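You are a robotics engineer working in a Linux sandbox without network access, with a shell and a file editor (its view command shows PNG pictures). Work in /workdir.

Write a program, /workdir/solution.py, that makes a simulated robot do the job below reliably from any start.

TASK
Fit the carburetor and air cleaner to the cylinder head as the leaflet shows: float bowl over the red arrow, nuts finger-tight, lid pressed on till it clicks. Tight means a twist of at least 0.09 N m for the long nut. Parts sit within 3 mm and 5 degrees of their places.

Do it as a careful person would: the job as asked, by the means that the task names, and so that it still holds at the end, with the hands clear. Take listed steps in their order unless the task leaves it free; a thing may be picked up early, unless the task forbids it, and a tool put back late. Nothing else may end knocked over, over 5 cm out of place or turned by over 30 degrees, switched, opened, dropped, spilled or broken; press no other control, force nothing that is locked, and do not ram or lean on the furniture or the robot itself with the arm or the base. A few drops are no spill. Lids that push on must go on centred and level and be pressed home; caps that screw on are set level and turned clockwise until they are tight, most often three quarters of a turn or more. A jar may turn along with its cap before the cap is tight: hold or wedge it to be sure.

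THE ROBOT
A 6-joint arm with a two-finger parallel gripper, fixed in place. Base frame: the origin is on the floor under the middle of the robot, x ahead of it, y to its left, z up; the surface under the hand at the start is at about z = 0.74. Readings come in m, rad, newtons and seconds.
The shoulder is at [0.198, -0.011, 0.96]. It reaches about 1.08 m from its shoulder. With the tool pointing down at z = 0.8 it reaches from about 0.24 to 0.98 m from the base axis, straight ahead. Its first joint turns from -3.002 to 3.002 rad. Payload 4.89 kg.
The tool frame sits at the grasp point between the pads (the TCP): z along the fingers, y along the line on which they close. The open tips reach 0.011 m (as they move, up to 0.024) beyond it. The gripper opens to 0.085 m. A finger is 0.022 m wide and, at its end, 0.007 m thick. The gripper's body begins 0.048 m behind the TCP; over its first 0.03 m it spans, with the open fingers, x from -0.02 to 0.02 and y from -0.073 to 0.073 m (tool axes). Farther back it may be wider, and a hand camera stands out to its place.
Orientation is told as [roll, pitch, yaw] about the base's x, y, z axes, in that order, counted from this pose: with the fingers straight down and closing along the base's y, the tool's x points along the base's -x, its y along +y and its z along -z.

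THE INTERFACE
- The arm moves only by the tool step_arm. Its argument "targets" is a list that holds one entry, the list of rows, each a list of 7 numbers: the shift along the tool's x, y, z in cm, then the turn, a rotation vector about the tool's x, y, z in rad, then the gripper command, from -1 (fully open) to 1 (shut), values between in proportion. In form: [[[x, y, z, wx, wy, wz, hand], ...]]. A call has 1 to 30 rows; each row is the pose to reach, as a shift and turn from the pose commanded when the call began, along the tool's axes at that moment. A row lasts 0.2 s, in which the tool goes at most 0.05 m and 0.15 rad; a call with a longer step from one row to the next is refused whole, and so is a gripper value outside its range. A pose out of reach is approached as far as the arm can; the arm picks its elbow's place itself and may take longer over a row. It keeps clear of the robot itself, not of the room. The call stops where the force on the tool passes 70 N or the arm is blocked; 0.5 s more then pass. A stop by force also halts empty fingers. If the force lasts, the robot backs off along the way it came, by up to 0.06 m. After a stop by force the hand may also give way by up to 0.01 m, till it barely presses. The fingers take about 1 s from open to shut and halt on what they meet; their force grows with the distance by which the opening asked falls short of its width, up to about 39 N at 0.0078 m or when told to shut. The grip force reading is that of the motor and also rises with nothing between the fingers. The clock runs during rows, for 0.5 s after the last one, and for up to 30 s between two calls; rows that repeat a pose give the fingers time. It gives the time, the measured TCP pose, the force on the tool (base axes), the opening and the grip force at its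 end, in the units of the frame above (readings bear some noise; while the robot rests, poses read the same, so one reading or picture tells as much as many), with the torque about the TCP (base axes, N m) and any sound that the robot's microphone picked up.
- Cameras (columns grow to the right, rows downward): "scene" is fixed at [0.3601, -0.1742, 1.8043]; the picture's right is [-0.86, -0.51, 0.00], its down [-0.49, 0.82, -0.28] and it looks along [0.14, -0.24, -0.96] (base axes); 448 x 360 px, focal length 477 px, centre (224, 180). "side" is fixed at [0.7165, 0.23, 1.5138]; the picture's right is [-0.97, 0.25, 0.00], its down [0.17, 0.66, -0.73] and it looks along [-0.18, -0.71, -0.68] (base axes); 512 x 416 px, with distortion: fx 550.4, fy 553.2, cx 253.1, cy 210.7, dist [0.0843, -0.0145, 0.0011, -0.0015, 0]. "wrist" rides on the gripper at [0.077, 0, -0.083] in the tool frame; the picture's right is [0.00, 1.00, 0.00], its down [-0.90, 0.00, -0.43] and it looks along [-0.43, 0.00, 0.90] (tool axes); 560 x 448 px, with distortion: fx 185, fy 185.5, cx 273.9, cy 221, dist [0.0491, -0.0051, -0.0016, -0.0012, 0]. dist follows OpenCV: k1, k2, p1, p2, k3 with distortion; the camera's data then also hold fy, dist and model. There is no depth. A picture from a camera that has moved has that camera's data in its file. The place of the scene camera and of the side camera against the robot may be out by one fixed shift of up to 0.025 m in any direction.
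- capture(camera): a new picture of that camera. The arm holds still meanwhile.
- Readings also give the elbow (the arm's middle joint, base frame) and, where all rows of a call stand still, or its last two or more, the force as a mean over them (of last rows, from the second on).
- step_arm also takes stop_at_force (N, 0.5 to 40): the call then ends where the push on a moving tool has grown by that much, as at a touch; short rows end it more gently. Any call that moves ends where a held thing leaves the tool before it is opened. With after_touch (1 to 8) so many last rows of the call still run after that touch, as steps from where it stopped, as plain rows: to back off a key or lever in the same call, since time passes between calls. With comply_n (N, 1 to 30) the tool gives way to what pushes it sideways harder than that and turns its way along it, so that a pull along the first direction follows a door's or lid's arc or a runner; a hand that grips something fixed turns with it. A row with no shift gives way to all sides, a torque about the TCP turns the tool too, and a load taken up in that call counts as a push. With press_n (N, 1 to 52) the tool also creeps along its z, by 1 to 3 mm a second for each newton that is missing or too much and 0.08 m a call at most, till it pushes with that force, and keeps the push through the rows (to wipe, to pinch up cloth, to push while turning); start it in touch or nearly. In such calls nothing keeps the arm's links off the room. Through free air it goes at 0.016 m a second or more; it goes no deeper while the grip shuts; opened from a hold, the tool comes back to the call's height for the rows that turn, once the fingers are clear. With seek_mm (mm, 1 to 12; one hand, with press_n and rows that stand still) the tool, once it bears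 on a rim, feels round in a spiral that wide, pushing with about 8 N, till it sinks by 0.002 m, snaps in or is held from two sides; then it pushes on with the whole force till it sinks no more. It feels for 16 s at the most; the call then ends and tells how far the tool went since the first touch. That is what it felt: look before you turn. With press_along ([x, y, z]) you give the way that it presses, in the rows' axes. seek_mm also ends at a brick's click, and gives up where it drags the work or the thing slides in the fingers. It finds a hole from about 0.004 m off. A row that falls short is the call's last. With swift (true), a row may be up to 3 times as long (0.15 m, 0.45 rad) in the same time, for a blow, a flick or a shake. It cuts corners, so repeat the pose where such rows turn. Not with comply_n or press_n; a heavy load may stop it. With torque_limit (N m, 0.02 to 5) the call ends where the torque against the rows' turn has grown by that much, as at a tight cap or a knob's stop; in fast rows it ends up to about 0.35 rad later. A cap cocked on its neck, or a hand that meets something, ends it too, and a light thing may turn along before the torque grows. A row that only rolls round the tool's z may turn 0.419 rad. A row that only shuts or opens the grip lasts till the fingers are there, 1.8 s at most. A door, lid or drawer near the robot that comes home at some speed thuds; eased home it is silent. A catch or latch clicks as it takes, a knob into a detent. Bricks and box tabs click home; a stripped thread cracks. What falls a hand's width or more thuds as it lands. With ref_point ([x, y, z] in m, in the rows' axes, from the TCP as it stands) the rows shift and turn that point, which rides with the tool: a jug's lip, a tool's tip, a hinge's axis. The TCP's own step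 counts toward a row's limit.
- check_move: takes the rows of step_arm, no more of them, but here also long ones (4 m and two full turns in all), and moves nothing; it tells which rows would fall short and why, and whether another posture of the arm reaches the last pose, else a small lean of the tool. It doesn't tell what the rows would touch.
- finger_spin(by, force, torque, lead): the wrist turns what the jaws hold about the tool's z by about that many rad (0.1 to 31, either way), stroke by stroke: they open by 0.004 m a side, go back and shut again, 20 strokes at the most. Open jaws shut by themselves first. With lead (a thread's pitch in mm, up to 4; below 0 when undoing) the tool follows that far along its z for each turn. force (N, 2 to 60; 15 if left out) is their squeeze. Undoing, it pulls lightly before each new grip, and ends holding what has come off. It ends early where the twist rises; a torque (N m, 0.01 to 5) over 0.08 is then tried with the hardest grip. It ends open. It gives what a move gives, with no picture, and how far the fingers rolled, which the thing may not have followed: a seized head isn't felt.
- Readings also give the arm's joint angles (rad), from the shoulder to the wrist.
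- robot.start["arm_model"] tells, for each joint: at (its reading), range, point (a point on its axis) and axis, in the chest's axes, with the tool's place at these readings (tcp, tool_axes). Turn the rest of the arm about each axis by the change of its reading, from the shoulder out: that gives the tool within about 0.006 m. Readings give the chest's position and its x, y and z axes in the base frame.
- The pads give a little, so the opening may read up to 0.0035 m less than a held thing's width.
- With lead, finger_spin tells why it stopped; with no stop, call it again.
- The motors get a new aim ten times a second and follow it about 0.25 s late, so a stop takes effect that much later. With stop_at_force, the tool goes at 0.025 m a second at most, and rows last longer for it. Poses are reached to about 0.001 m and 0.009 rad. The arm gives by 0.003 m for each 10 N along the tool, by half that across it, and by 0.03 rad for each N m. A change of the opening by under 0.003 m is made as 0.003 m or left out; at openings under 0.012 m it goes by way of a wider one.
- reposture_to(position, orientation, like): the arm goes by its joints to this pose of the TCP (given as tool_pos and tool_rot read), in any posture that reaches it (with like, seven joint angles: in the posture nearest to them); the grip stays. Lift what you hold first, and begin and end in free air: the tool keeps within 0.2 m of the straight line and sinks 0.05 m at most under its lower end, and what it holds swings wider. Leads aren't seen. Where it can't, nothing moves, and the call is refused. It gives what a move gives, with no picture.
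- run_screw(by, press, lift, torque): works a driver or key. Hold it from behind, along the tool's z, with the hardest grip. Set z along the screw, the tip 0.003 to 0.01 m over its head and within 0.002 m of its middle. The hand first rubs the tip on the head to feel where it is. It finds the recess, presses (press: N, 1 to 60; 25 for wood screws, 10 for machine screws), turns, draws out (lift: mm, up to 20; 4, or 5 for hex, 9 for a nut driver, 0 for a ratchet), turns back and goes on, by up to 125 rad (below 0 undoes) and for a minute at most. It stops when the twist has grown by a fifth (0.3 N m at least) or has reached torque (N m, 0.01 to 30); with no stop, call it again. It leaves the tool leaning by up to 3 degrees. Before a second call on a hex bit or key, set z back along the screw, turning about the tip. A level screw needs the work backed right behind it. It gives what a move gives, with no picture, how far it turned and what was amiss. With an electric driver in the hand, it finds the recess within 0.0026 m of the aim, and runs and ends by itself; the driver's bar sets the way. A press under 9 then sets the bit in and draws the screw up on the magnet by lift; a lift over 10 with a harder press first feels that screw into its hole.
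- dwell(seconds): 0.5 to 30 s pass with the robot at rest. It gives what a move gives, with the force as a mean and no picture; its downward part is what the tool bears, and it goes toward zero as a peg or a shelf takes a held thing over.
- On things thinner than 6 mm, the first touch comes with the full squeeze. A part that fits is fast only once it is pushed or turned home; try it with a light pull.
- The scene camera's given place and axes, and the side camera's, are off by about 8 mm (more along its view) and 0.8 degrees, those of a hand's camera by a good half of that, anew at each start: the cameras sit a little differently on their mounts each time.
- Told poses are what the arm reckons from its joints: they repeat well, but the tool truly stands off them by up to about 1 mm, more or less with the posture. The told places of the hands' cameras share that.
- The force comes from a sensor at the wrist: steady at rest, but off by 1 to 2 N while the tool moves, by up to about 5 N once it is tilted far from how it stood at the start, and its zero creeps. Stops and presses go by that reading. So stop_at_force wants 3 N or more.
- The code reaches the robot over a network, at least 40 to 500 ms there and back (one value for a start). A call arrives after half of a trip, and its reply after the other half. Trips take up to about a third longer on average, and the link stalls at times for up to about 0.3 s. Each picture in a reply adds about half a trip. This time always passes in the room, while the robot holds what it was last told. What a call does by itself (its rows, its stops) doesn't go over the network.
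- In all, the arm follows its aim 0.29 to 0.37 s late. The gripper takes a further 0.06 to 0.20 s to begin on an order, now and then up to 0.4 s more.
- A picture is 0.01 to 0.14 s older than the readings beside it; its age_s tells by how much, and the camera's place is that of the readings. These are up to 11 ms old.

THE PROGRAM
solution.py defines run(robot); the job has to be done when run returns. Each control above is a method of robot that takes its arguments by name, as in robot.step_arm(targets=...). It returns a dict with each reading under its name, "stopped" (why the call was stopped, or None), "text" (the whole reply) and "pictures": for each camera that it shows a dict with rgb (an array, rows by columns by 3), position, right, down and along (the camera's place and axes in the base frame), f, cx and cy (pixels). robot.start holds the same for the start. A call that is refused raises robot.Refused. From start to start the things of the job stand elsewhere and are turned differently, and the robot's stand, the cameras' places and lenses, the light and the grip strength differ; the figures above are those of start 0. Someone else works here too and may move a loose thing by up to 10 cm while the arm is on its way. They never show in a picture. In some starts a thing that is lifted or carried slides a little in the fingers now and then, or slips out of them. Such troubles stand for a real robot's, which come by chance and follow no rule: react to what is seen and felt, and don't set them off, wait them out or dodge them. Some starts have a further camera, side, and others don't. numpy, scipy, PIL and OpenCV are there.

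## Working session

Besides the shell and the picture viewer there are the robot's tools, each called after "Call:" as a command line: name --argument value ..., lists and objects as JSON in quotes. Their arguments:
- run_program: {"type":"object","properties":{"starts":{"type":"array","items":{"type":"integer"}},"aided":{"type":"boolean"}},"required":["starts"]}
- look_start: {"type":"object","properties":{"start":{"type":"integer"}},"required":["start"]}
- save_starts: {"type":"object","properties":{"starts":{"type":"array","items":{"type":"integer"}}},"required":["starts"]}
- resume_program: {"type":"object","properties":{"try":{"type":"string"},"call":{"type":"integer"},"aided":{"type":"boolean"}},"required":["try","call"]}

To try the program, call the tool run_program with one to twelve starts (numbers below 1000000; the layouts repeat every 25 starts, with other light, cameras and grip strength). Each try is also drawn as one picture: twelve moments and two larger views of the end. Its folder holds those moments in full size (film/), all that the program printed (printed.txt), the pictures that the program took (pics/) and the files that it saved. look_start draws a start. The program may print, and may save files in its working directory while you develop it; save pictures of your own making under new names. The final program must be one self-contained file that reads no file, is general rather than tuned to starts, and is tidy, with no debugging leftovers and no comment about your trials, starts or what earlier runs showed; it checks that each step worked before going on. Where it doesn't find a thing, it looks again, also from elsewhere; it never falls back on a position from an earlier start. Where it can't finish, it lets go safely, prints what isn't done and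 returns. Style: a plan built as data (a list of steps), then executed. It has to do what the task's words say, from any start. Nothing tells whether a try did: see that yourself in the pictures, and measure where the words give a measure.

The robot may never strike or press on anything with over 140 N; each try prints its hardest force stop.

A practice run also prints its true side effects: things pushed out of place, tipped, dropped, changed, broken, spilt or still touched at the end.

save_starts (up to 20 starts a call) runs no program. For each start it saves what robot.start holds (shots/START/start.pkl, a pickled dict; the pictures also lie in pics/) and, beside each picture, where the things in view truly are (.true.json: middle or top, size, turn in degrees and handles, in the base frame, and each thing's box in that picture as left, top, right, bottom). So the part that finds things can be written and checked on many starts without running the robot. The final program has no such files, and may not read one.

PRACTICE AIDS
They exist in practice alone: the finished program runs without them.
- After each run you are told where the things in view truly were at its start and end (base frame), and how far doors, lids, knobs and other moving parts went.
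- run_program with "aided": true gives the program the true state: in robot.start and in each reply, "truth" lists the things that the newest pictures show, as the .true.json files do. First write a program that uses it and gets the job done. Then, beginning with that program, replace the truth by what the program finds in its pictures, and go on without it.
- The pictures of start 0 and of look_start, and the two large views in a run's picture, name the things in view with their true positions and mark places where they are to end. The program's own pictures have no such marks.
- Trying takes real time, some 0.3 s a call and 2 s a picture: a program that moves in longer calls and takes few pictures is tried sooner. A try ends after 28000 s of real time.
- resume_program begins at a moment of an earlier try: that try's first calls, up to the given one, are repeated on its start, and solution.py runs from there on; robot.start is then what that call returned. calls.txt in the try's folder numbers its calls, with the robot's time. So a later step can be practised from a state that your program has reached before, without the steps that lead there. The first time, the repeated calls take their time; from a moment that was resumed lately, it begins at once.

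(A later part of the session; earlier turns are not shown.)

```bash
cd /workdir && wc -l src/*.py dev/dbg.py && cat src/a_head.py src/b_view.py
```

```text
  124 src/a_head.py
  149 src/b_view.py
  321 src/c_model.py
  214 src/d_find.py
  133 src/e_arm.py
  128 src/f_plan.py
  580 src/g_job.py
  100 dev/dbg.py
 1749 total
"""Fits the carburetor and air cleaner to the cylinder head, in the order of the leaflet.

The hand camera is calibrated on the grain of the bench.  Edge models of the parts are then
found in its pictures.  PLAN lists the steps; each one looks at its part just before taking it,
measures it in the fingers, fits it, and checks the result.

Lengths are in metres, except in the part models, which are drawn in millimetres.  The frame of
a part has its origin in the middle of its underside, x along the two studs and the red arrow
toward -y.
"""
from contextlib import suppress
from dataclasses import dataclass, replace
from itertools import product

import cv2
import numpy as np
from scipy.optimize import least_squares
from scipy.spatial.transform import Rotation

MM = 0.001
BENCH_Z = 0.74
UP = np.array([0.0, 0.0, 1.0])
DOWN_AXES = np.diag([-1.0, 1.0, -1.0])      # the tool's axes at orientation [0, 0, 0]
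CAMERA_IN_TOOL = np.array([0.0768, 0.0, -0.083])


class Trouble(Exception):
    """A move or a check did not work."""


class Lost(Trouble):
    """Trying again in the same way is not likely to help."""


# ---------------------------------------------------------------- geometry

def turn(vector):
    return Rotation.from_rotvec(vector).as_matrix()


def turn_z(angle):
    return turn(UP * angle)


def turn_of(matrix):
    return Rotation.from_matrix(matrix).as_rotvec()


def heading(angle):
    return np.array([np.cos(angle), np.sin(angle), 0.0])


def bearing(vector):
    return float(np.arctan2(vector[1], vector[0]))


def wrap(angle, period=2 * np.pi):
    return (angle + period / 2) % period - period / 2


def unit(vectors):
    return vectors / np.maximum(np.linalg.norm(vectors, axis=-1, keepdims=True), 1e-12)


def at_height(point, z):
    return np.array([point[0], point[1], z])


def tool_axes(yaw, lean=0.0):
    """Fingers down, then leaned so that they point along the heading `yaw`, away from the camera."""
    return turn_z(yaw) @ turn([0.0, -lean, 0.0]) @ DOWN_AXES


@dataclass
class Pose:
    p: np.ndarray
    R: np.ndarray

    @staticmethod
    def flat(point, yaw):
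        return Pose(np.array(point, float), turn_z(yaw))

    def __call__(self, points):
        return np.asarray(points) @ self.R.T + self.p

    def __matmul__(self, other):
        return Pose(self(other.p), self.R @ other.R)

    def inverse(self):
        return Pose(-self.R.T @ self.p, self.R.T)

    def shifted(self, by):
        return Pose(self.p + by, self.R)

    def gap_to(self, other):
        """The distance and the angle between two poses."""
        return np.linalg.norm(other.p - self.p), np.linalg.norm(turn_of(self.R.T @ other.R))

    def near(self, other, distance, angle):
        return bool(np.all(np.array(self.gap_to(other)) < (distance, angle)))

    @property
    def yaw(self):
        return bearing(self.R[:, 0])

    @property
    def tilt(self):
        return float(np.arccos(np.clip(self.R[2, 2], -1, 1)))


ORIGIN = Pose.flat((0, 0, 0), 0)
HALF_TURN = Pose.flat((0, 0, 0), np.pi)


def lean_of(tool):
    return float(np.arccos(np.clip(-tool.R[2, 2], -1, 1)))


def tip_reach(opening):
    """How far the fingertips stand out beyond the TCP."""
    return float(np.interp(opening, [0.015, 0.03, 0.045, 0.06, 0.072, 0.085],
                           [0.0243, 0.0237, 0.0221, 0.0191, 0.0159, 0.0113]))


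# ---------------------------------------------------------------- pictures

def hand_blocks(opening):
    """Corners of convex blocks that cover what the hand camera sees of the hand (tool frame)."""
    tip, gap = tip_reach(opening) / MM, opening / 2 / MM
    sections = [[(11, gap, gap + 7.5, tip), (11, gap, gap + 14, tip - 38)],
                [(18, gap + 1, gap + 12, tip - 42), (19.5, 6, 22, -62)],
                [(14, gap + 6, gap + 24, tip - 44), (12, 45, 72, -75)],
                [(18, 0, 30, -50), (38, 0, 42, -85)]]
    for side in (-1, 1):
        for block in sections:
            yield MM * np.array([(x, side * y, z) for half, inner, outer, z in block
                                 for x in (-half, half) for y in (inner, outer)])


def told_place(picture):
    left, _, right = np.linalg.svd(np.column_stack([picture[key] for key in ("right", "down", "along")]))
    return Pose(np.array(picture["position"], float), left @ right)


class View:
    """A picture with its camera.  `fix` is the camera's true offset from its told place."""

    def __init__(self, picture, fix=np.zeros(6), tool=None, opening=0.085):
        self.rgb = np.asarray(picture["rgb"])
        self.log = np.log(self.rgb.astype(np.float32) + 12)
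        self.soft = cv2.GaussianBlur(np.sqrt(self.rgb.astype(np.float32) + 12) / 8, (0, 0), 0.6)
        self.told = told_place(picture)
        self.focal = np.array([picture["f"], picture.get("fy", picture["f"])])
        self.centre = np.array([picture["cx"], picture["cy"]]) - 0.5
        self.lens = np.array(picture.get("dist", np.zeros(5)), float)
        self.tool, self.opening = tool, opening
        self.correct(fix)

    def correct(self, fix):
        self.camera = self.told @ Pose(fix[:3], turn(fix[3:6]))
        self.free = np.zeros(self.rgb.shape[:2], np.uint8)
        self.free[3:-3, 3:-3] = 1
        if self.tool is not None:
            for block in hand_blocks(self.opening):
                share = np.linspace(0, 1, 8)[:, None, None, None]
                edges = (block[:, None] * share + block[None] * (1 - share)).reshape(-1, 3)
                hull = cv2.convexHull(np.round(self.project(self.tool(edges))).astype(np.int32))
                cv2.fillConvexPoly(self.free, hull, 0)
            self.free = cv2.erode(self.free, np.ones((5, 5)))

    def bend(self, x, y):
        k1, k2, p1, p2, k3 = self.lens
        r2 = np.minimum(x * x + y * y, 5)
        gain = 1 + r2 * (k1 + r2 * (k2 + r2 * k3))
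        return np.stack([x * gain + 2 * p1 * x * y + p2 * (r2 + 2 * x * x),
                         y * gain + p1 * (r2 + 2 * y * y) + 2 * p2 * x * y], -1)

    def project(self, points):
        local = (np.asarray(points) - self.camera.p) @ self.camera.R
        depth = np.maximum(local[..., 2], 1e-3)
        x, y = np.clip(local[..., 0] / depth, -9, 9), np.clip(local[..., 1] / depth, -9, 9)
        return self.bend(x, y) * self.focal + self.centre

    def rays(self, pixels):
        target = (np.asarray(pixels, float) - self.centre) / self.focal
        guess = target.copy()
        for _ in range(12):
            guess += target - self.bend(guess[..., 0], guess[..., 1])
        return np.concatenate([guess, np.ones_like(guess[..., :1])], -1)

    @staticmethod
    def sample(image, pixels):
        grid = pixels.astype(np.float32).reshape(len(pixels), -1, 2)
        values = cv2.remap(image, grid[..., 0], grid[..., 1], cv2.INTER_LINEAR)
        return values.reshape(pixels.shape[:-1] + image.shape[2:])

    def sees(self, pixels):
        return self.sample(self.free, pixels) > 0


class Sheet:
    """A level grid of points, on which pictures are laid out as if seen from straight above."""

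    def __init__(self, middle, half_x, half_y, step, yaw=0.0):
        self.frame, self.step = Pose.flat(at_height(middle, 0), yaw), step
        self.half = np.array([round(half_x / step), round(half_y / step)])
        self.cells = np.stack(np.meshgrid(*[np.arange(2 * n + 1) for n in self.half]), -1)

    def point(self, cells, z):
        flat = (np.asarray(cells) - self.half) * self.step
        return self.frame(np.concatenate([flat, np.full_like(flat[..., :1], z)], -1))

    def lay(self, view, z):
        """The picture's log colours on the plane at height z, and how sharply each cell is seen."""
        points = self.point(self.cells, z)
        pixels = view.project(points)
        seen = cv2.erode(view.sees(pixels).astype(np.uint8), np.ones((5, 5)))
        drop = max(view.camera.p[2] - z, 0.0)
        sharpness = view.focal[0] * MM * drop / np.sum((points - view.camera.p) ** 2, -1)
        return view.sample(view.log, pixels), (seen * sharpness).astype(np.float32)


def grain_matches(views, sheet, z, levels):
    """Points of the bench's grain followed from each picture into each other one."""
    laid = []
    for view in views:
        colours, sharpness = sheet.lay(view, z)
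        grey = colours.mean(-1)
        grain = cv2.GaussianBlur(grey, (0, 0), 1.0) - cv2.GaussianBlur(grey, (0, 0), 6.0)
        usable = cv2.erode((sharpness > 0.25).astype(np.uint8), np.ones((25, 25)))
        laid.append((np.clip(128 + 600 * grain, 0, 255).astype(np.uint8), usable))
    for i, (first, mask_i) in enumerate(laid):
        for j, (second, mask_j) in enumerate(laid[:i]):
            start = cv2.goodFeaturesToTrack(first, 120, 0.002, 20, mask=mask_i & mask_j, blockSize=9)
            if start is None:
                continue
            track = dict(winSize=(25, 25), maxLevel=levels)
            end, there, misfit = cv2.calcOpticalFlowPyrLK(first, second, start, None, **track)
            back, home, _ = cv2.calcOpticalFlowPyrLK(second, first, end, None, **track)
            good = ((there & home > 0) & (misfit < 14) & (np.linalg.norm(back - start, axis=2) < 0.5)).ravel()
            if good.sum() > 3:
                rays = [views[k].camera.inverse()(sheet.point(cells[good, 0], z))
                        for k, cells in ((i, start), (j, end))]
                yield views[i], rays[0], views[j], rays[1]
                yield views[j], rays[1], views[i], rays[0]


def calibrate(views, middle):
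    """The hand camera's offset and the bench's height that make all pictures of the bench agree."""
    sheet = Sheet(middle, 0.24, 0.24, 0.001)
    state = np.r_[np.zeros(6), BENCH_Z]
    for levels, scales in ((3, (3.0, 1.0, 0.3)), (0, (0.3,)), (0, (0.2,))):
        matches = list(grain_matches(views, sheet, state[6], levels))
        if sum(len(match[1]) for match in matches) < 200:
            raise Trouble("the hand camera could not be calibrated")

        def misfit(x):
            offset = Pose(x[:3], turn(x[3:6]))
            errors = [x[:3] / 0.02, x[3:6] / 0.05, [(x[6] - BENCH_Z) / 0.01]]
            for one, rays, other, seen in matches:
                camera = one.told @ offset
                rays = rays @ camera.R.T
                local = (other.told @ offset).inverse()(camera.p + rays * (x[6] - camera.p[2]) / rays[:, 2:])
                errors.append(((local / local[:, 2:] - seen / seen[:, 2:])[:, :2] * other.focal).ravel())
            return np.concatenate(errors)

        for scale in scales:
            state = least_squares(misfit, state, loss="cauchy", f_scale=scale, x_scale=MM).x
        for view in views:
            view.correct(state[:6])
    return state[:6], state[6]
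```

```bash
cd /workdir && cat src/c_model.py
```

```text
# ---------------------------------------------------------------- edge models

class Edges:
    """Points on the edges of a thing, each with its direction and the normal of its wall.

    half: the point lies in the middle of a thin plate, whose faces are this far off.
    girth: the point lies on the axis of a rod, whose outline is this far to the side.
    solids: the pieces that can hide the points.
    """

    def __init__(self, rows, solids=()):
        self.rows, self.solids = rows, solids
        self.point, self.along, self.normal, self.half = (rows[:, i:i + 3] for i in (0, 3, 6, 9))
        self.girth = rows[:, 12:]

    @staticmethod
    def of(point, along, normal=0.0, thickness=0.0, girth=0.0):
        rows = np.zeros((len(point), 13))
        rows[:, :3], rows[:, 3:6], rows[:, 6:9] = point * MM, along, normal
        rows[:, 11], rows[:, 12] = thickness * MM / 2, girth * MM
        return Edges(rows)

    def __add__(self, other):
        return Edges(np.vstack([self.rows, other.rows]), self.solids + other.solids)

    def at(self, pose):
        turned = [vectors @ pose.R.T for vectors in (self.along, self.normal, self.half)]
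        return Edges(np.hstack([pose(self.point), *turned, self.girth]), self.solids)

    def narrowed(self, share):
        return Edges(self.rows * np.r_[1, share, np.ones(11)])

    def above(self, z):
        return Edges(self.rows[self.point[:, 2] > z * MM], self.solids)

    def hidden(self, points, toward, depth=0.0004):
        return sum((solid.hides(points, toward, depth) for solid in self.solids), np.zeros(len(points))) > 0

    def seen_from(self, eye):
        """Points, directions and outward normals of the edges that show from `eye`."""
        toward = unit(eye - self.point)
        beside = unit(np.cross(self.along, toward)) * np.sign(self.girth)
        points = self.point + beside * np.abs(self.girth)
        to_face = self.half * np.sign(np.sum(self.half * toward, 1, keepdims=True))
        shows = ~self.hidden(points + to_face, toward)
        points = points - to_face * np.sign(np.sum(self.normal * toward, 1, keepdims=True))
        return points[shows], self.along[shows], (self.normal + beside)[shows]


def ring(discs, count):
    """Points round some discs (x, y, radius), and the bearings of their normals; the first one comes twice."""
    angles = np.linspace(0, 2 * np.pi, count + 1)
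    rays, discs = np.column_stack([np.cos(angles), np.sin(angles)]), np.array(discs, float)
    outermost = discs[np.argmax(rays @ discs[:, :2].T + discs[:, 2], 1)]
    points = outermost[:, :2] + rays * outermost[:, 2:]
    return np.vstack([points[:-1], points[:1]]), angles


def outline(discs, z, thickness=0.0, hole=False):
    """The level outline round some discs, or of a hole of that shape."""
    points, angles = ring(discs, 360)
    run = np.r_[0, np.cumsum(np.linalg.norm(np.diff(points, axis=0), axis=1))]
    marks = np.linspace(0, run[-1], 4 * round(run[-1] / np.clip(run[-1] / 110, 1, 4) / 4), endpoint=False)
    x, y, angle = (np.interp(marks, run, values) for values in (*points.T, angles))
    normal = np.column_stack([np.cos(angle), np.sin(angle), 0 * x]) * (-1 if hole else 1)
    return Edges.of(np.column_stack([x, y, 0 * x + z]), np.cross(UP, normal), normal, thickness)


def rod(x, y, radius, low, high):
    axis = np.linspace([x, y, low], [x, y, high], round((high - low) / 1.6) + 1)
    return Edges.of(axis, UP, girth=radius) + Edges.of(axis, UP, girth=-radius)


def corners(length, width, radius, y=0.0):
    return [(i * (length / 2 - radius), y + j * (width / 2 - radius), radius) for i in (-1, 1) for j in (-1, 1)]


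@dataclass
class Patch:
    """Points on a surface of one colour."""
    colour: str
    points: np.ndarray
    normals: np.ndarray


def patch(colour, z, *places):
    return Patch(colour, MM * np.array([(x, y, z) for x, y in places]), np.tile(UP, (len(places), 1)))


class Solid:
    """A convex piece of a part: the outline round some discs, drawn up from `low` to `high` in `frame`.

    holes: discs that go right through.  rims: the heights at which its outline shows as an edge.
    """

    def __init__(self, colour, discs, low, high, holes=(), rims=None, frame=ORIGIN):
        points = ring(discs, 24)[0]
        walls = unit(np.diff(points, axis=0)) @ [[0, -1, 0], [1, 0, 0]]
        corner = np.array([(x, y, z) for z in (low, high) for x, y in points[:-1]])
        self.corners = frame(MM * corner)
        self.normals = np.vstack([walls, UP, -UP]) @ frame.R.T
        self.limits = (self.corners @ self.normals.T).max(0)

        thin = high - low <= 4
        levels = [((low + high) / 2, high - low)] if thin else [(z, 0) for z in ((low, high) if rims is None else rims)]
        edges = [outline(shape, z, thickness, shape is not discs)
                 for z, thickness in levels for shape in [discs] + [[hole] for hole in holes]]
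        edges += [rod(*disc, low + 1.5, high - 1.5) for disc in discs if high - low > 9]
        self.edges = sum(edges, Edges(np.zeros((0, 13)), (self,))).at(frame)

        grid = np.array(list(product(*np.linspace(points.min(0), points.max(0), 11).T)))
        inside = np.all(grid @ walls[:, :2].T < np.sum(points[:-1] * walls[:, :2], 1) - 1.5, 1)
        for x, y, radius in holes:
            inside &= np.hypot(*(grid - (x, y)).T) > radius + 1.5
        side = outline(discs, 0)
        spots = [(x, y, z, *normal) for x, y in grid[inside] for z, normal in ((low, -UP), (high, UP))]
        spots += [(x, y, z, *normal) for (x, y, _), normal in zip(side.point[::2] / MM, side.normal[::2])
                  for z in np.linspace(low, high, 5)[1:-1] if high - low > 9]
        self.patch = Patch(colour, frame(MM * np.array(spots)[:, :3]), np.array(spots)[:, 3:] @ frame.R.T)

    def distance(self, points):
        return (points @ self.normals.T - self.limits).max(-1)

    def hides(self, points, toward, depth):
        """Whether the rays from the points pass through the piece by more than `depth`."""
        rate = toward @ self.normals.T
        reach = (self.limits - depth - points @ self.normals.T) / np.where(rate == 0, 1e-12, rate)
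        return np.maximum(np.where(rate < 0, reach, 0).max(-1), 0) < np.where(rate >= 0, reach, np.inf).min(-1)


@dataclass
class Block:
    """A box that the hand must keep out of."""
    pose: Pose
    half: np.ndarray

    def at(self, pose):
        return Block(pose @ self.pose, self.half)

    def distance(self, points):
        beyond = np.abs((points - self.pose.p) @ self.pose.R) - self.half
        return np.linalg.norm(np.maximum(beyond, 0), axis=-1) + np.minimum(beyond.max(-1), 0)

    def points(self):
        return self.pose(self.half * np.array(list(product((-1, 0, 1), repeat=3))))


def block(length, width, height, x=0.0, y=0.0, z=0.0, lean=0.0):
    foot = Pose(MM * np.array([x, y, z]), turn([-lean, 0, 0]))
    return Block(foot @ Pose.flat(UP * height * MM / 2, 0), MM * np.array([length, width, height]) / 2)


@dataclass
class Pinch:
    """A way to hold a part that lies right side up: the line on which the fingers close, and where they touch."""
    across: float               # degrees from the part's x
    width: float
    touch: tuple
    floor: float                # the fingers reach down to this height
    cost: float = 0.0           # how much less sure it is than the best one
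    fits: bool = True           # else it only serves to bring the part to a better place


@dataclass(eq=False)
class Model:
    name: str
    edges: Edges
    bulk: list                  # blocks that hold it
    pinches: list = ()
    handles: list = ()          # (axis, width, middle): where it can be gripped however it lies
    tumbles: list = ()          # (roll, pitch) in degrees: how it may lie after a fall
    alikes: list = ()           # other poses in which it looks nearly the same
    patches: list = ()
    symmetric: bool = True      # the same after half a turn
    rest: float = 0.0           # height of its underside over the bench at the start
    squeeze: float = 0.004      # how far under its width the fingers are told to go
    soft: bool = False          # it squashes between them

    def __post_init__(self):
        self.patches = self.patches or [solid.patch for solid in self.edges.solids]
        self.points = np.vstack([piece.points() for piece in self.bulk])
        self.corners = np.vstack([solid.corners for solid in self.edges.solids] or [self.points])
        self.centre = self.bulk[0].pose.p

    def resting(self, axes):
        """Its pose, so turned, on a level surface and over its origin."""
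        return Pose(-at_height(axes @ self.centre, (self.corners @ axes[2]).min()), axes)

    def lies(self):
        return [self.resting(turn(np.radians([0, pitch, 0])) @ turn(np.radians([roll, 0, 0])))
                for roll, pitch in self.tumbles]


def made_of(*solids):
    return sum((solid.edges for solid in solids[1:]), solids[0].edges)


# Colours as (brightness, red over green, blue over green), in logs against the bench's own colour:
# the middle of the range and its half width.
COLOURS = {
    "blue": ((0.2, -0.56, 0.5), (0.9, 0.3, 0.3)),
    "red": ((0.05, 0.58, -0.02), (0.8, 0.3, 0.2)),
    "brass": ((0.3, -0.04, -0.38), (1.0, 0.15, 0.22)),
    "brown": ((-0.2, 0.22, -0.1), (0.9, 0.22, 0.24)),
    "metal": ((0.4, -0.17, 0.12), (0.9, 0.11, 0.14)),
    "mirror": ((0.5, -0.12, 0.08), (1.1, 0.18, 0.2)),
    "grey": ((0.05, -0.18, 0.17), (0.65, 0.1, 0.1)),
    "black": ((-0.7, -0.15, 0.15), (0.8, 0.1, 0.11)),
    "orange": ((0.1, 0.47, -0.54), (0.7, 0.25, 0.3)),
    "yellow": ((0.3, -0.05, -0.65), (0.7, 0.14, 0.3)),
    "beige": ((0.4, -0.08, -0.08), (0.6, 0.1, 0.13)),
    "paper": ((0.8, -0.13, 0.05), (0.5, 0.1, 0.15)),
}

X, Y, Z = np.eye(3)
STUD_X = 21.5
STUD_TIP_Z = 152.0
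PORT_Z = 64.0
HOLES = [(0, 0, 10), (STUD_X, 0, 3.6), (-STUD_X, 0, 3.6)]
LEANING = [(15, 0), (30, 0), (0, 9), (0, 18)]
BOWL = Pose(MM * 26 * UP, turn([np.pi / 2, 0, 0]))
INLET = Pose(MM * np.array([0, -20, 34]), turn([0, np.pi / 2, 0]))
NUT_LYING = Pose(MM * np.array([9, 0, 7.0]), turn([0, -np.radians(93), 0]) @ turn_z(np.pi / 2))
NUT_ON_HEAD = Pose(MM * 18 * UP, turn([np.pi, 0, 0]))


def diamond(margin=0.0):
    return [(0, 0, 16.9 + margin), (STUD_X, 0, 7.9 + margin), (-STUD_X, 0, 7.9 + margin)]


def side_pinches(width, z, floor):
    return [Pinch(90, width, (x, 0, z), floor, 0.01 * abs(x)) for x in (0, -20, 20, -38, 38)]


def side_handles(width, z):
    return [(Y, width, (x, 0, z)) for x in (0, -38, 38)]


def flat_part(name, colour, thickness, margin):
    length, width = 58.8 + 2 * margin, 33.8 + 2 * margin
    return Model(
        name, made_of(Solid(colour, diamond(margin), 0, thickness, HOLES)), [block(length, width, thickness)],
        [Pinch(0, length, (0, 0, thickness / 2), thickness - 7), Pinch(90, width, (0, 0, thickness - 0.2), 0.3, 1.0)],
        [(X, length, (0, 0, thickness)), (Y, width, (0, 0, thickness))], LEANING + [(0, 30)], rest=0.014)


def hollow_part(name, colour, length, width, radius, height, wall, floor):
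    """A box with rounded corners that is open underneath."""
    inner_rim = outline(corners(length - 2 * wall, width - 2 * wall, radius - wall), 0, hole=True)
    return Model(
        name, made_of(Solid(colour, corners(length, width, radius), 0, height)) + inner_rim,
        [block(length, width, height)], side_pinches(width, (floor + height) / 2 + 2, floor),
        side_handles(width, height / 2) + [(Z, height, (0, y * (width / 2 - 2), height / 2)) for y in (-1, 1)],
        LEANING + [(90, 0), (180, 0), (0, 90)])


PORT_GASKET = flat_part("port gasket", "blue", 1.5, 1.3)
CARB_GASKET = flat_part("carburetor gasket", "red", 1.5, 1.3)
SPACER = flat_part("spacer plate", "brass", 4.0, 0.0)
INSULATOR = Model(
    "insulator block",
    made_of(Solid("brown", diamond(), 0, 14, HOLES), Solid("brown", corners(60, 28, 5.5, y=27), 0, 3)),
    [block(58.8, 33.8, 14), block(60, 28, 3, y=27)],
    [Pinch(0, 58.8, (0, 0, 11), 3.5)] + [Pinch(across, 33.8, (0, 0, 11), 4.5, 0.3) for across in (66, 90, 114)],
    [(X, 58.8, (0, 0, 7)), (X, 60, (0, 30, 1.5))] + [(Z, 14, (x, 0, 7)) for x in (-18, 18)],
    [(roll, 0) for roll in (20, -20, 90, -80, 160, 180, -160)] + [(0, pitch) for pitch in (18, -18, 90, -90)],
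    [HALF_TURN], symmetric=False)
CARBURETOR = Model(
    "carburetor",
    made_of(Solid("metal", diamond(), 47, 52, HOLES), Solid("metal", diamond(), 0, 5, HOLES),
            Solid("metal", [(0, 0, 14), (STUD_X, 0, 7.4), (-STUD_X, 0, 7.4)], 5, 47, rims=()),
            Solid("brass", [(0, 0, 21.2)], 22.5, 39, frame=BOWL),
            Solid("brass", [(0, 0, 15)], 39, 45, rims=(45,), frame=BOWL),
            Solid("brass", [(0, 0, 2.4)], 20, 34.5, rims=(34.5,), frame=INLET),
            Solid("metal", [(0, -10, 4)], -26, -14, rims=(), frame=BOWL)),
    [block(58.8, 44, 52, y=5), block(46, 32, 48, y=-33)],
    [Pinch(0, 58.8, (0, 0, 48), 36), Pinch(0, 42.4, (0, -35, 26), 17, fits=False)],
    [(X, 58.8, (0, 0, z)) for z in (10, 26, 42)] + [(Z, 52, (x, 0, 26)) for x in (-20, 20)]
    + [(heading(angle)[[0, 2, 1]], 42.4, (0, -31, 26)) for angle in np.arange(6) * np.pi / 6],
    list(product(range(-88, 89, 22), range(-60, 61, 30))) + [(0, 90)],
    [BOWL @ Pose.flat((0, 0, 0), angle) @ BOWL.inverse() for angle in np.arange(1, 24) * np.pi / 12],
    symmetric=False, squeeze=0.008)
BASE = Model(
    "air cleaner base",
    made_of(Solid("grey", corners(124, 60, 14), 0, 4, HOLES))
    + outline(corners(116.5, 52.3, 11.2), 12) + outline(corners(111.5, 47.3, 8.8), 12, hole=True),
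    [block(124, 60, 4)] + [piece for i in (-1, 1) for piece in (block(116, 3, 12, y=25 * i), block(3, 52, 12, x=57 * i))],
    side_pinches(60, 3.5, 0.8), side_handles(60, 2) + side_handles(52.3, 10),
    LEANING + [(180, 0), (162, 0), (180, 10)])
FILTER = hollow_part("pleated filter", "orange", 109.5, 45.4, 9.5, 28, 7, 12)
FOAM = Model(
    "foam pad", made_of(Solid("yellow", corners(108, 44, 9.5), 0, 9)), [block(108, 44, 9)],
    side_pinches(44, 7.3, 1.6), side_handles(44, 6), LEANING, squeeze=0.011, soft=True)
LID = hollow_part("air cleaner lid", "black", 124.3, 60, 14.5, 43, 2.5, 20)
NUT = Model(        # drawn standing on its flange, then laid on its side with the flange toward +x
    "long nut",
    made_of(Solid("mirror", [(*6.85 * heading(angle)[:2], 0.1) for angle in np.arange(6) * np.pi / 3], 1.5, 18,
                  [(0, 0, 3)], (18,), NUT_LYING),
            Solid("mirror", [(0, 0, 7.5)], 0, 1.5, [(0, 0, 3)], frame=NUT_LYING)),
    [block(18, 14, 14)],
    [Pinch(90, 13.8, (-4, 0, 6.5), 1.3), Pinch(0, 18.2, (0, 0, 6.5), 1.3, fits=False)]
    + [Pinch(across, 15, (0, 0, 6.5), 1.3, 0.3, fits=False) for across in (75, 105)],
    [(Y, 14, (0, 0, 7)), (X, 18.2, (0, 0, 7))], [(0, 93), (0, -87)],
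    [Pose.flat((x * MM, y * MM, 0), yaw) for x, y, yaw in product((0, -3, 3), (0, -3, 3, -6, 6), (0, np.pi))][1:],
    symmetric=False, squeeze=0.008)
HEAD = Model(
    "cylinder head",
    sum([outline([(x, y, 4)], 18.5) for x in (-67.2, 67.2) for y in (-64.8, 57)]
        + [rod(x, 0, 2.8, PORT_Z + 6, STUD_TIP_Z - 3) + outline([(x, 0, 2.6)], STUD_TIP_Z) for x in (-STUD_X, STUD_X)]
        + [outline([(0, -73.3, 0.1), (-18.7, -46.3, 0.1), (18.7, -46.3, 0.1)], 18), outline(HOLES[:1], PORT_Z, hole=True)],
        outline(corners(155.5, 143.4, 0.5, y=-4.4), 18)),
    [block(156, 144, 18, y=-4), block(68, 82, PORT_Z, y=6), block(24, 52, 58, x=-44, y=7), block(44, 18, 56, x=54, y=12)]
    + [block(6, 6, STUD_TIP_Z, x=x) for x in (-STUD_X, STUD_X)],
    patches=[patch("red", 18, (0, -60), (-6, -53), (6, -53)),
             patch("beige", 18, (-40, -62), (40, -62), (-55, -45), (55, -45), (-55, 60), (55, 60))], symmetric=False)
LEAFLET = Model(
    "leaflet", Edges.of(np.linspace([-210, 0, 0], [210, 0, 0], 105), X, -Y),
    [block(424, 20, 300, y=8, lean=0.47), block(424, 70, 265, y=160)],
    patches=[patch("paper", 2 * y, *[(x, y) for x in (-195, -120, 0, 30, 195)]) for y in (5, 20)], symmetric=False)
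STAND = block(36, 66, 12.8, z=-14)
```

```bash
cd /workdir && cat src/d_find.py
```

```text
# ---------------------------------------------------------------- finding and fitting

# How far a guess may be off, along and about x, y and z.
LYING = np.array([0.01, 0.01, 0.0005, 0.002, 0.002, 0.2])
LOOSE = np.array([0.01, 0.01, 0.008, 0.15, 0.15, 0.2])
STACKED = np.array([0.002, 0.002, 0.001, 0.03, 0.03, 0.05])
LEVEL = np.array([0.002, 0.002, 0.0005, 0.002, 0.002, 0.05])
SLIDING = np.array([0.001, 0.0001, 0.001, 0.001, 0.02, 0.001])
SWINGING = np.array([0.001, 0.0001, 0.001, 0.001, 0.06, 0.001])


def tint(log_colours):
    red, green, blue = np.moveaxis(log_colours, -1, 0)
    return np.stack([(red + green + blue) / 3, red - green, blue - green], -1)


def bench_colour(views, middle, z):
    sheet = Sheet(middle, 0.2, 0.3, 0.004, bearing(middle))
    laid = [sheet.lay(view, z) for view in views]
    return np.median(np.concatenate([tint(colours[sharp > 0]) for colours, sharp in laid]), 0)


def colours_at(points, views, bench):
    """The median tint of each point that is in view."""
    seen = np.full((len(views), len(points), 3), np.nan)
    for row, view in zip(seen, views):
        pixels = view.project(points)
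        row[view.sees(pixels)] = (tint(view.sample(view.log, pixels)) - bench)[view.sees(pixels)]
    return np.nanmedian(seen[:, np.isfinite(seen[..., 0]).any(0)], 0) if np.isfinite(seen).any() else seen[0, :0]


def colour_match(model, pose, views, bench):
    """From 0 to 1: how well the pictures show the model's colours on what faces up at this pose."""
    marks, hues = {}, {}
    for surface in model.patches:
        points = surface.points[surface.normals @ pose.R[2] > 0.6]
        points = points[~model.edges.hidden(points, pose.R[2])]
        seen = colours_at(pose(points), views, bench) if len(points) else []
        if len(seen) > 2:
            middle, spread = COLOURS[surface.colour]
            off_hue = np.median(seen, 0)[1:] - hues.setdefault(surface.colour, np.median(seen, 0)[1:])
            marks.setdefault(surface.colour, []).extend(
                1 / (1 + np.sum(((seen - middle) / spread) ** 4, 1) + (np.linalg.norm(off_hue) / 0.1) ** 4))
    return float(np.prod([np.mean(mark) for mark in marks.values()]) ** (1 / len(marks))) if marks else 0.0


def edge_field(views, sheet, z):
    """Edge directions (as doubled angles) on the plane at height z, averaged over the pictures."""
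    total, weight = 0.0, 0.0
    for view in views:
        colours, sharpness = sheet.lay(view, z)
        colours = cv2.GaussianBlur(tint(colours) * np.float32([1, 1.5, 1.5]), (0, 0), 0.7)
        slope = cv2.Sobel(colours, -1, 1, 0, scale=1 / 8) + 1j * cv2.Sobel(colours, -1, 0, 1, scale=1 / 8)
        total = total + sharpness ** 2 * np.sum(slope ** 2, -1) / (np.sum(np.abs(slope) ** 2, -1) + 0.04 ** 2)
        weight = weight + sharpness ** 2
    return total / (weight + 0.02)


def peaks(score, count, apart):
    """The cells (column, row) of the highest local maxima."""
    rows, columns = np.nonzero((score >= cv2.dilate(score, np.ones((apart, apart)))) & (score > 0))
    order = np.argsort(-score[rows, columns])[:count]
    return np.column_stack([columns[order], rows[order]])


def layers(model, lie):
    """The level edges that show from above when the model lies so, in the fullest bands of height."""
    up = lie.R[2]
    points, along, _ = model.edges.seen_from(10 * up)
    keep = np.abs(along @ up) < 0.7
    for aside in (*lie.R[:2], *-lie.R[:2]):
        keep &= ~model.edges.hidden(points, unit(up + 0.4 * aside), 0.0015)
    points, along = lie(points[keep]), along[keep] @ lie.R.T
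    found, total = [], len(points)
    while len(found) < 4 and len(points) > 0.12 * total:
        near = np.abs(points[:, 2] - points[:, 2:]) < 0.004
        band = near[near.sum(1).argmax()]
        found.append((points[band], np.arctan2(along[band, 1], along[band, 0])))
        points, along = points[~band], along[~band]
    return found


def search(model, lie, views, sheet, bench, avoid):
    """The poses on the sheet at which the model, at the height and tilt of `lie`, is most like the pictures."""
    bands = layers(model, lie)
    total = sum(len(points) for points, _ in bands)
    span = max(np.linalg.norm(points[:, :2], axis=1).max() for points, _ in bands) / sheet.step
    half = int(span) + 2
    fields = [edge_field(views, sheet, points[:, 2].mean()) for points, _ in bands]
    planes = [[cv2.GaussianBlur(part.astype(np.float32), (0, 0), 0.7) for part in (field.real, field.imag)]
              for field in fields]
    sweep = np.pi if model.symmetric and abs(lie.R[2, 2]) > 0.999 else 2 * np.pi
    best, best_angle = np.zeros((2,) + fields[0].shape, np.float32)
    for angle in np.linspace(0, sweep, int(sweep * span / 1.8) + 1, endpoint=False):
        score = 0
        for (points, directions), pair in zip(bands, planes):
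            cells = np.round(points @ turn_z(angle).T / sheet.step).astype(int) + half
            for plane, wave in zip(pair, (np.cos, np.sin)):
                kernel = np.zeros((2 * half + 1, 2 * half + 1), np.float32)
                np.add.at(kernel, (cells[:, 1], cells[:, 0]), -wave(2 * (directions + angle)) / total)
                score = score + cv2.filter2D(plane, -1, kernel, borderType=cv2.BORDER_CONSTANT)
        best_angle[score > best] = angle
        best = np.maximum(best, score)
    for piece in avoid:
        best *= piece.distance(sheet.point(sheet.cells, lie(model.corners)[:, 2].min() + 0.006)) > 0
    found = []
    for (column, row), flip in product(peaks(best, 24, 9), (0.0, np.pi)[:2 - model.symmetric]):
        pose = Pose.flat(sheet.point([column, row], 0), sheet.frame.yaw + best_angle[row, column] + flip) @ lie
        found.append((float(best[row, column]) * (0.1 + 0.9 * colour_match(model, pose, views, bench)), pose))
    return sorted(found, key=lambda entry: -entry[0])[:4]


def nearest_edges(edges, pose, view, reach):
    """For each edge point in view: where the picture shows an edge within `reach` pixels, and how clearly."""
    points, along, outward = edges.seen_from(pose.inverse()(view.camera.p))
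    pixels = view.project(pose(points))
    across = unit(view.project(pose(points + along * 1e-4)) - pixels)[:, ::-1] * [1, -1]
    across *= np.where(np.sum(across * (view.project(pose(points + outward * 1e-4)) - pixels), 1) < 0, -1, 1)[:, None]
    offsets = np.arange(-reach - 1, reach + 1.01, 0.5)
    path = pixels[:, None] + across[:, None] * offsets[:, None]
    sideways = across[:, None, ::-1] * [0.7, -0.7]
    profile = sum(view.sample(view.soft, path + k * sideways) for k in (-1, 0, 1)) / 3
    slope = np.linalg.norm(profile[:, 2:] - profile[:, :-2], axis=2)
    before, here, after = slope[:, :-2], slope[:, 1:-1], slope[:, 2:]
    merit = here / (here + 0.1) * ((here >= before) & (here > after)) / (1 + (offsets[2:-2] / reach) ** 2)
    pick = np.arange(len(points)), merit.argmax(1)
    bow = np.minimum(before[pick] - 2 * here[pick] + after[pick], -1e-6)
    shift = offsets[2:-2][pick[1]] + np.clip(0.25 * (before[pick] - after[pick]) / bow, -0.25, 0.25)
    clarity = (merit[pick] > 0) * here[pick] ** 2 / (here[pick] ** 2 + 0.04 ** 2)
    shown = view.sees(pixels)
    return points[shown], (pixels + across * shift[:, None])[shown], across[shown], clarity[shown]


def fit(edges, guess, views, slack, axes=np.eye(3)):
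    """Lays the edges on the pictures.  Gives the pose, and the share of the edges that the pictures show there."""
    def posed(x):
        return Pose(guess.p + axes @ x[:3], turn(axes @ x[3:6]) @ guess.R)

    slack = np.r_[slack, 0.3]           # the last unknown is how much blur widens the thing, in pixels
    state, share = np.zeros(7), 0.0
    for reach in (4, 3, 2, 1.5, 1.5):
        found = [(view, *nearest_edges(edges, posed(state), view, reach)) for view in views]
        clarity = np.concatenate([entry[4] for entry in found])
        if len(clarity) < 20:
            return guess, 0.0

        def gaps(x):
            pose = posed(x)
            return np.concatenate([np.sum((view.project(pose(points)) - pixels) * across, 1) + x[6]
                                   for view, points, pixels, across, _ in found])

        for _ in range(3):
            gap = gaps(state)
            nudges = np.diag([1e-5] * 7)
            slopes = np.column_stack([gaps(state + nudge) - gap for nudge in nudges]) / 1e-5 * slack
            weight = clarity / (1 + (gap / (0.3 * reach)) ** 2) ** 2
            state += slack * np.linalg.solve(slopes.T @ (slopes * weight[:, None]) + np.eye(7),
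                                             -slopes.T @ (gap * weight) - state / slack)
        share = float(np.mean(clarity * (np.abs(gaps(state)) < 0.8)))
    return posed(state), share


@dataclass
class Sighting:
    pose: Pose
    like: float                 # from 0 to 1: how much the pictures look like the model there
    weight: float               # grows with the edges that this explains, too


def sighting(model, guess, views, bench, slack):
    pose, share = fit(model.edges, guess, views, slack)
    like = share * np.sqrt(colour_match(model, pose, views, bench))
    shown = sum(len(model.edges.seen_from(pose.inverse()(view.camera.p))[0]) for view in views)
    return Sighting(pose, like, like * np.sqrt(shown))


def spot(model, lies, views, sheet, bench, slack, avoid=()):
    """The best sighting of the model on the sheet, in any of these lies."""
    guesses = [entry for lie in lies for entry in search(model, lie, views, sheet, bench, avoid)]
    guesses = [pose for _, pose in sorted(guesses, key=lambda entry: -entry[0])[:3 + len(lies)]]
    alikes = [ORIGIN] + [alike for alike in model.alikes if slack is LOOSE or alike.tilt < 0.1]
    found = [Sighting(ORIGIN, 0.0, 0.0)]
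    for leaders in (2, 1, 0):
        found += [sighting(model, guess, views, bench, slack) for guess in guesses]
        found.sort(key=lambda seen: -seen.weight)
        guesses = [seen.pose @ alike for seen in found[:leaders] for alike in alikes]
    return found[0]


def traced(edges, pose, view, frame):
    """The edges just where this picture shows them, told in `frame`."""
    points, pixels, across, clarity = nearest_edges(edges, pose, view, 2)
    depth = view.camera.inverse()(pose(points))[:, 2:]
    here, along, outward = ((frame.inverse() @ view.camera)(view.rays(pixels + step) * depth)[clarity > 0.3]
                            for step in (0, across[:, ::-1] * [1, -1], across))
    return Edges.of(here / MM, unit(along - here), unit(outward - here))


def best_fit(edges, guess, offsets, views, slack, margin, axes=np.eye(3)):
    """The best of the fits that begin at these offsets from the guess.  One that ends far off must win by `margin`."""
    fits = [fit(edges, guess @ offset, views, slack, axes) for offset in offsets]
    return max(fits, key=lambda entry: entry[1] - margin * (not entry[0].near(guess, 0.002, 1.0)))


def bright_specks(views, sheet, z):
    """Small bright grey spots, such as a nut makes from afar, the clearest first."""
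    laid = [sheet.lay(view, z) for view in views]
    weight = sum(sharpness ** 2 for _, sharpness in laid)
    shine = sum(tint(colours) @ np.float32([0.5, -1.2, 1.0]) * sharpness ** 2 for colours, sharpness in laid)
    shine = cv2.GaussianBlur(shine / (weight + 1e-6), (0, 0), 1.6)
    ring = cv2.circle(np.zeros((25, 25), np.uint8), (12, 12), 9, 1, 2)
    return sheet.point(peaks((shine - cv2.dilate(shine, ring)) * (weight > 0.01), 12, 9), z)
```

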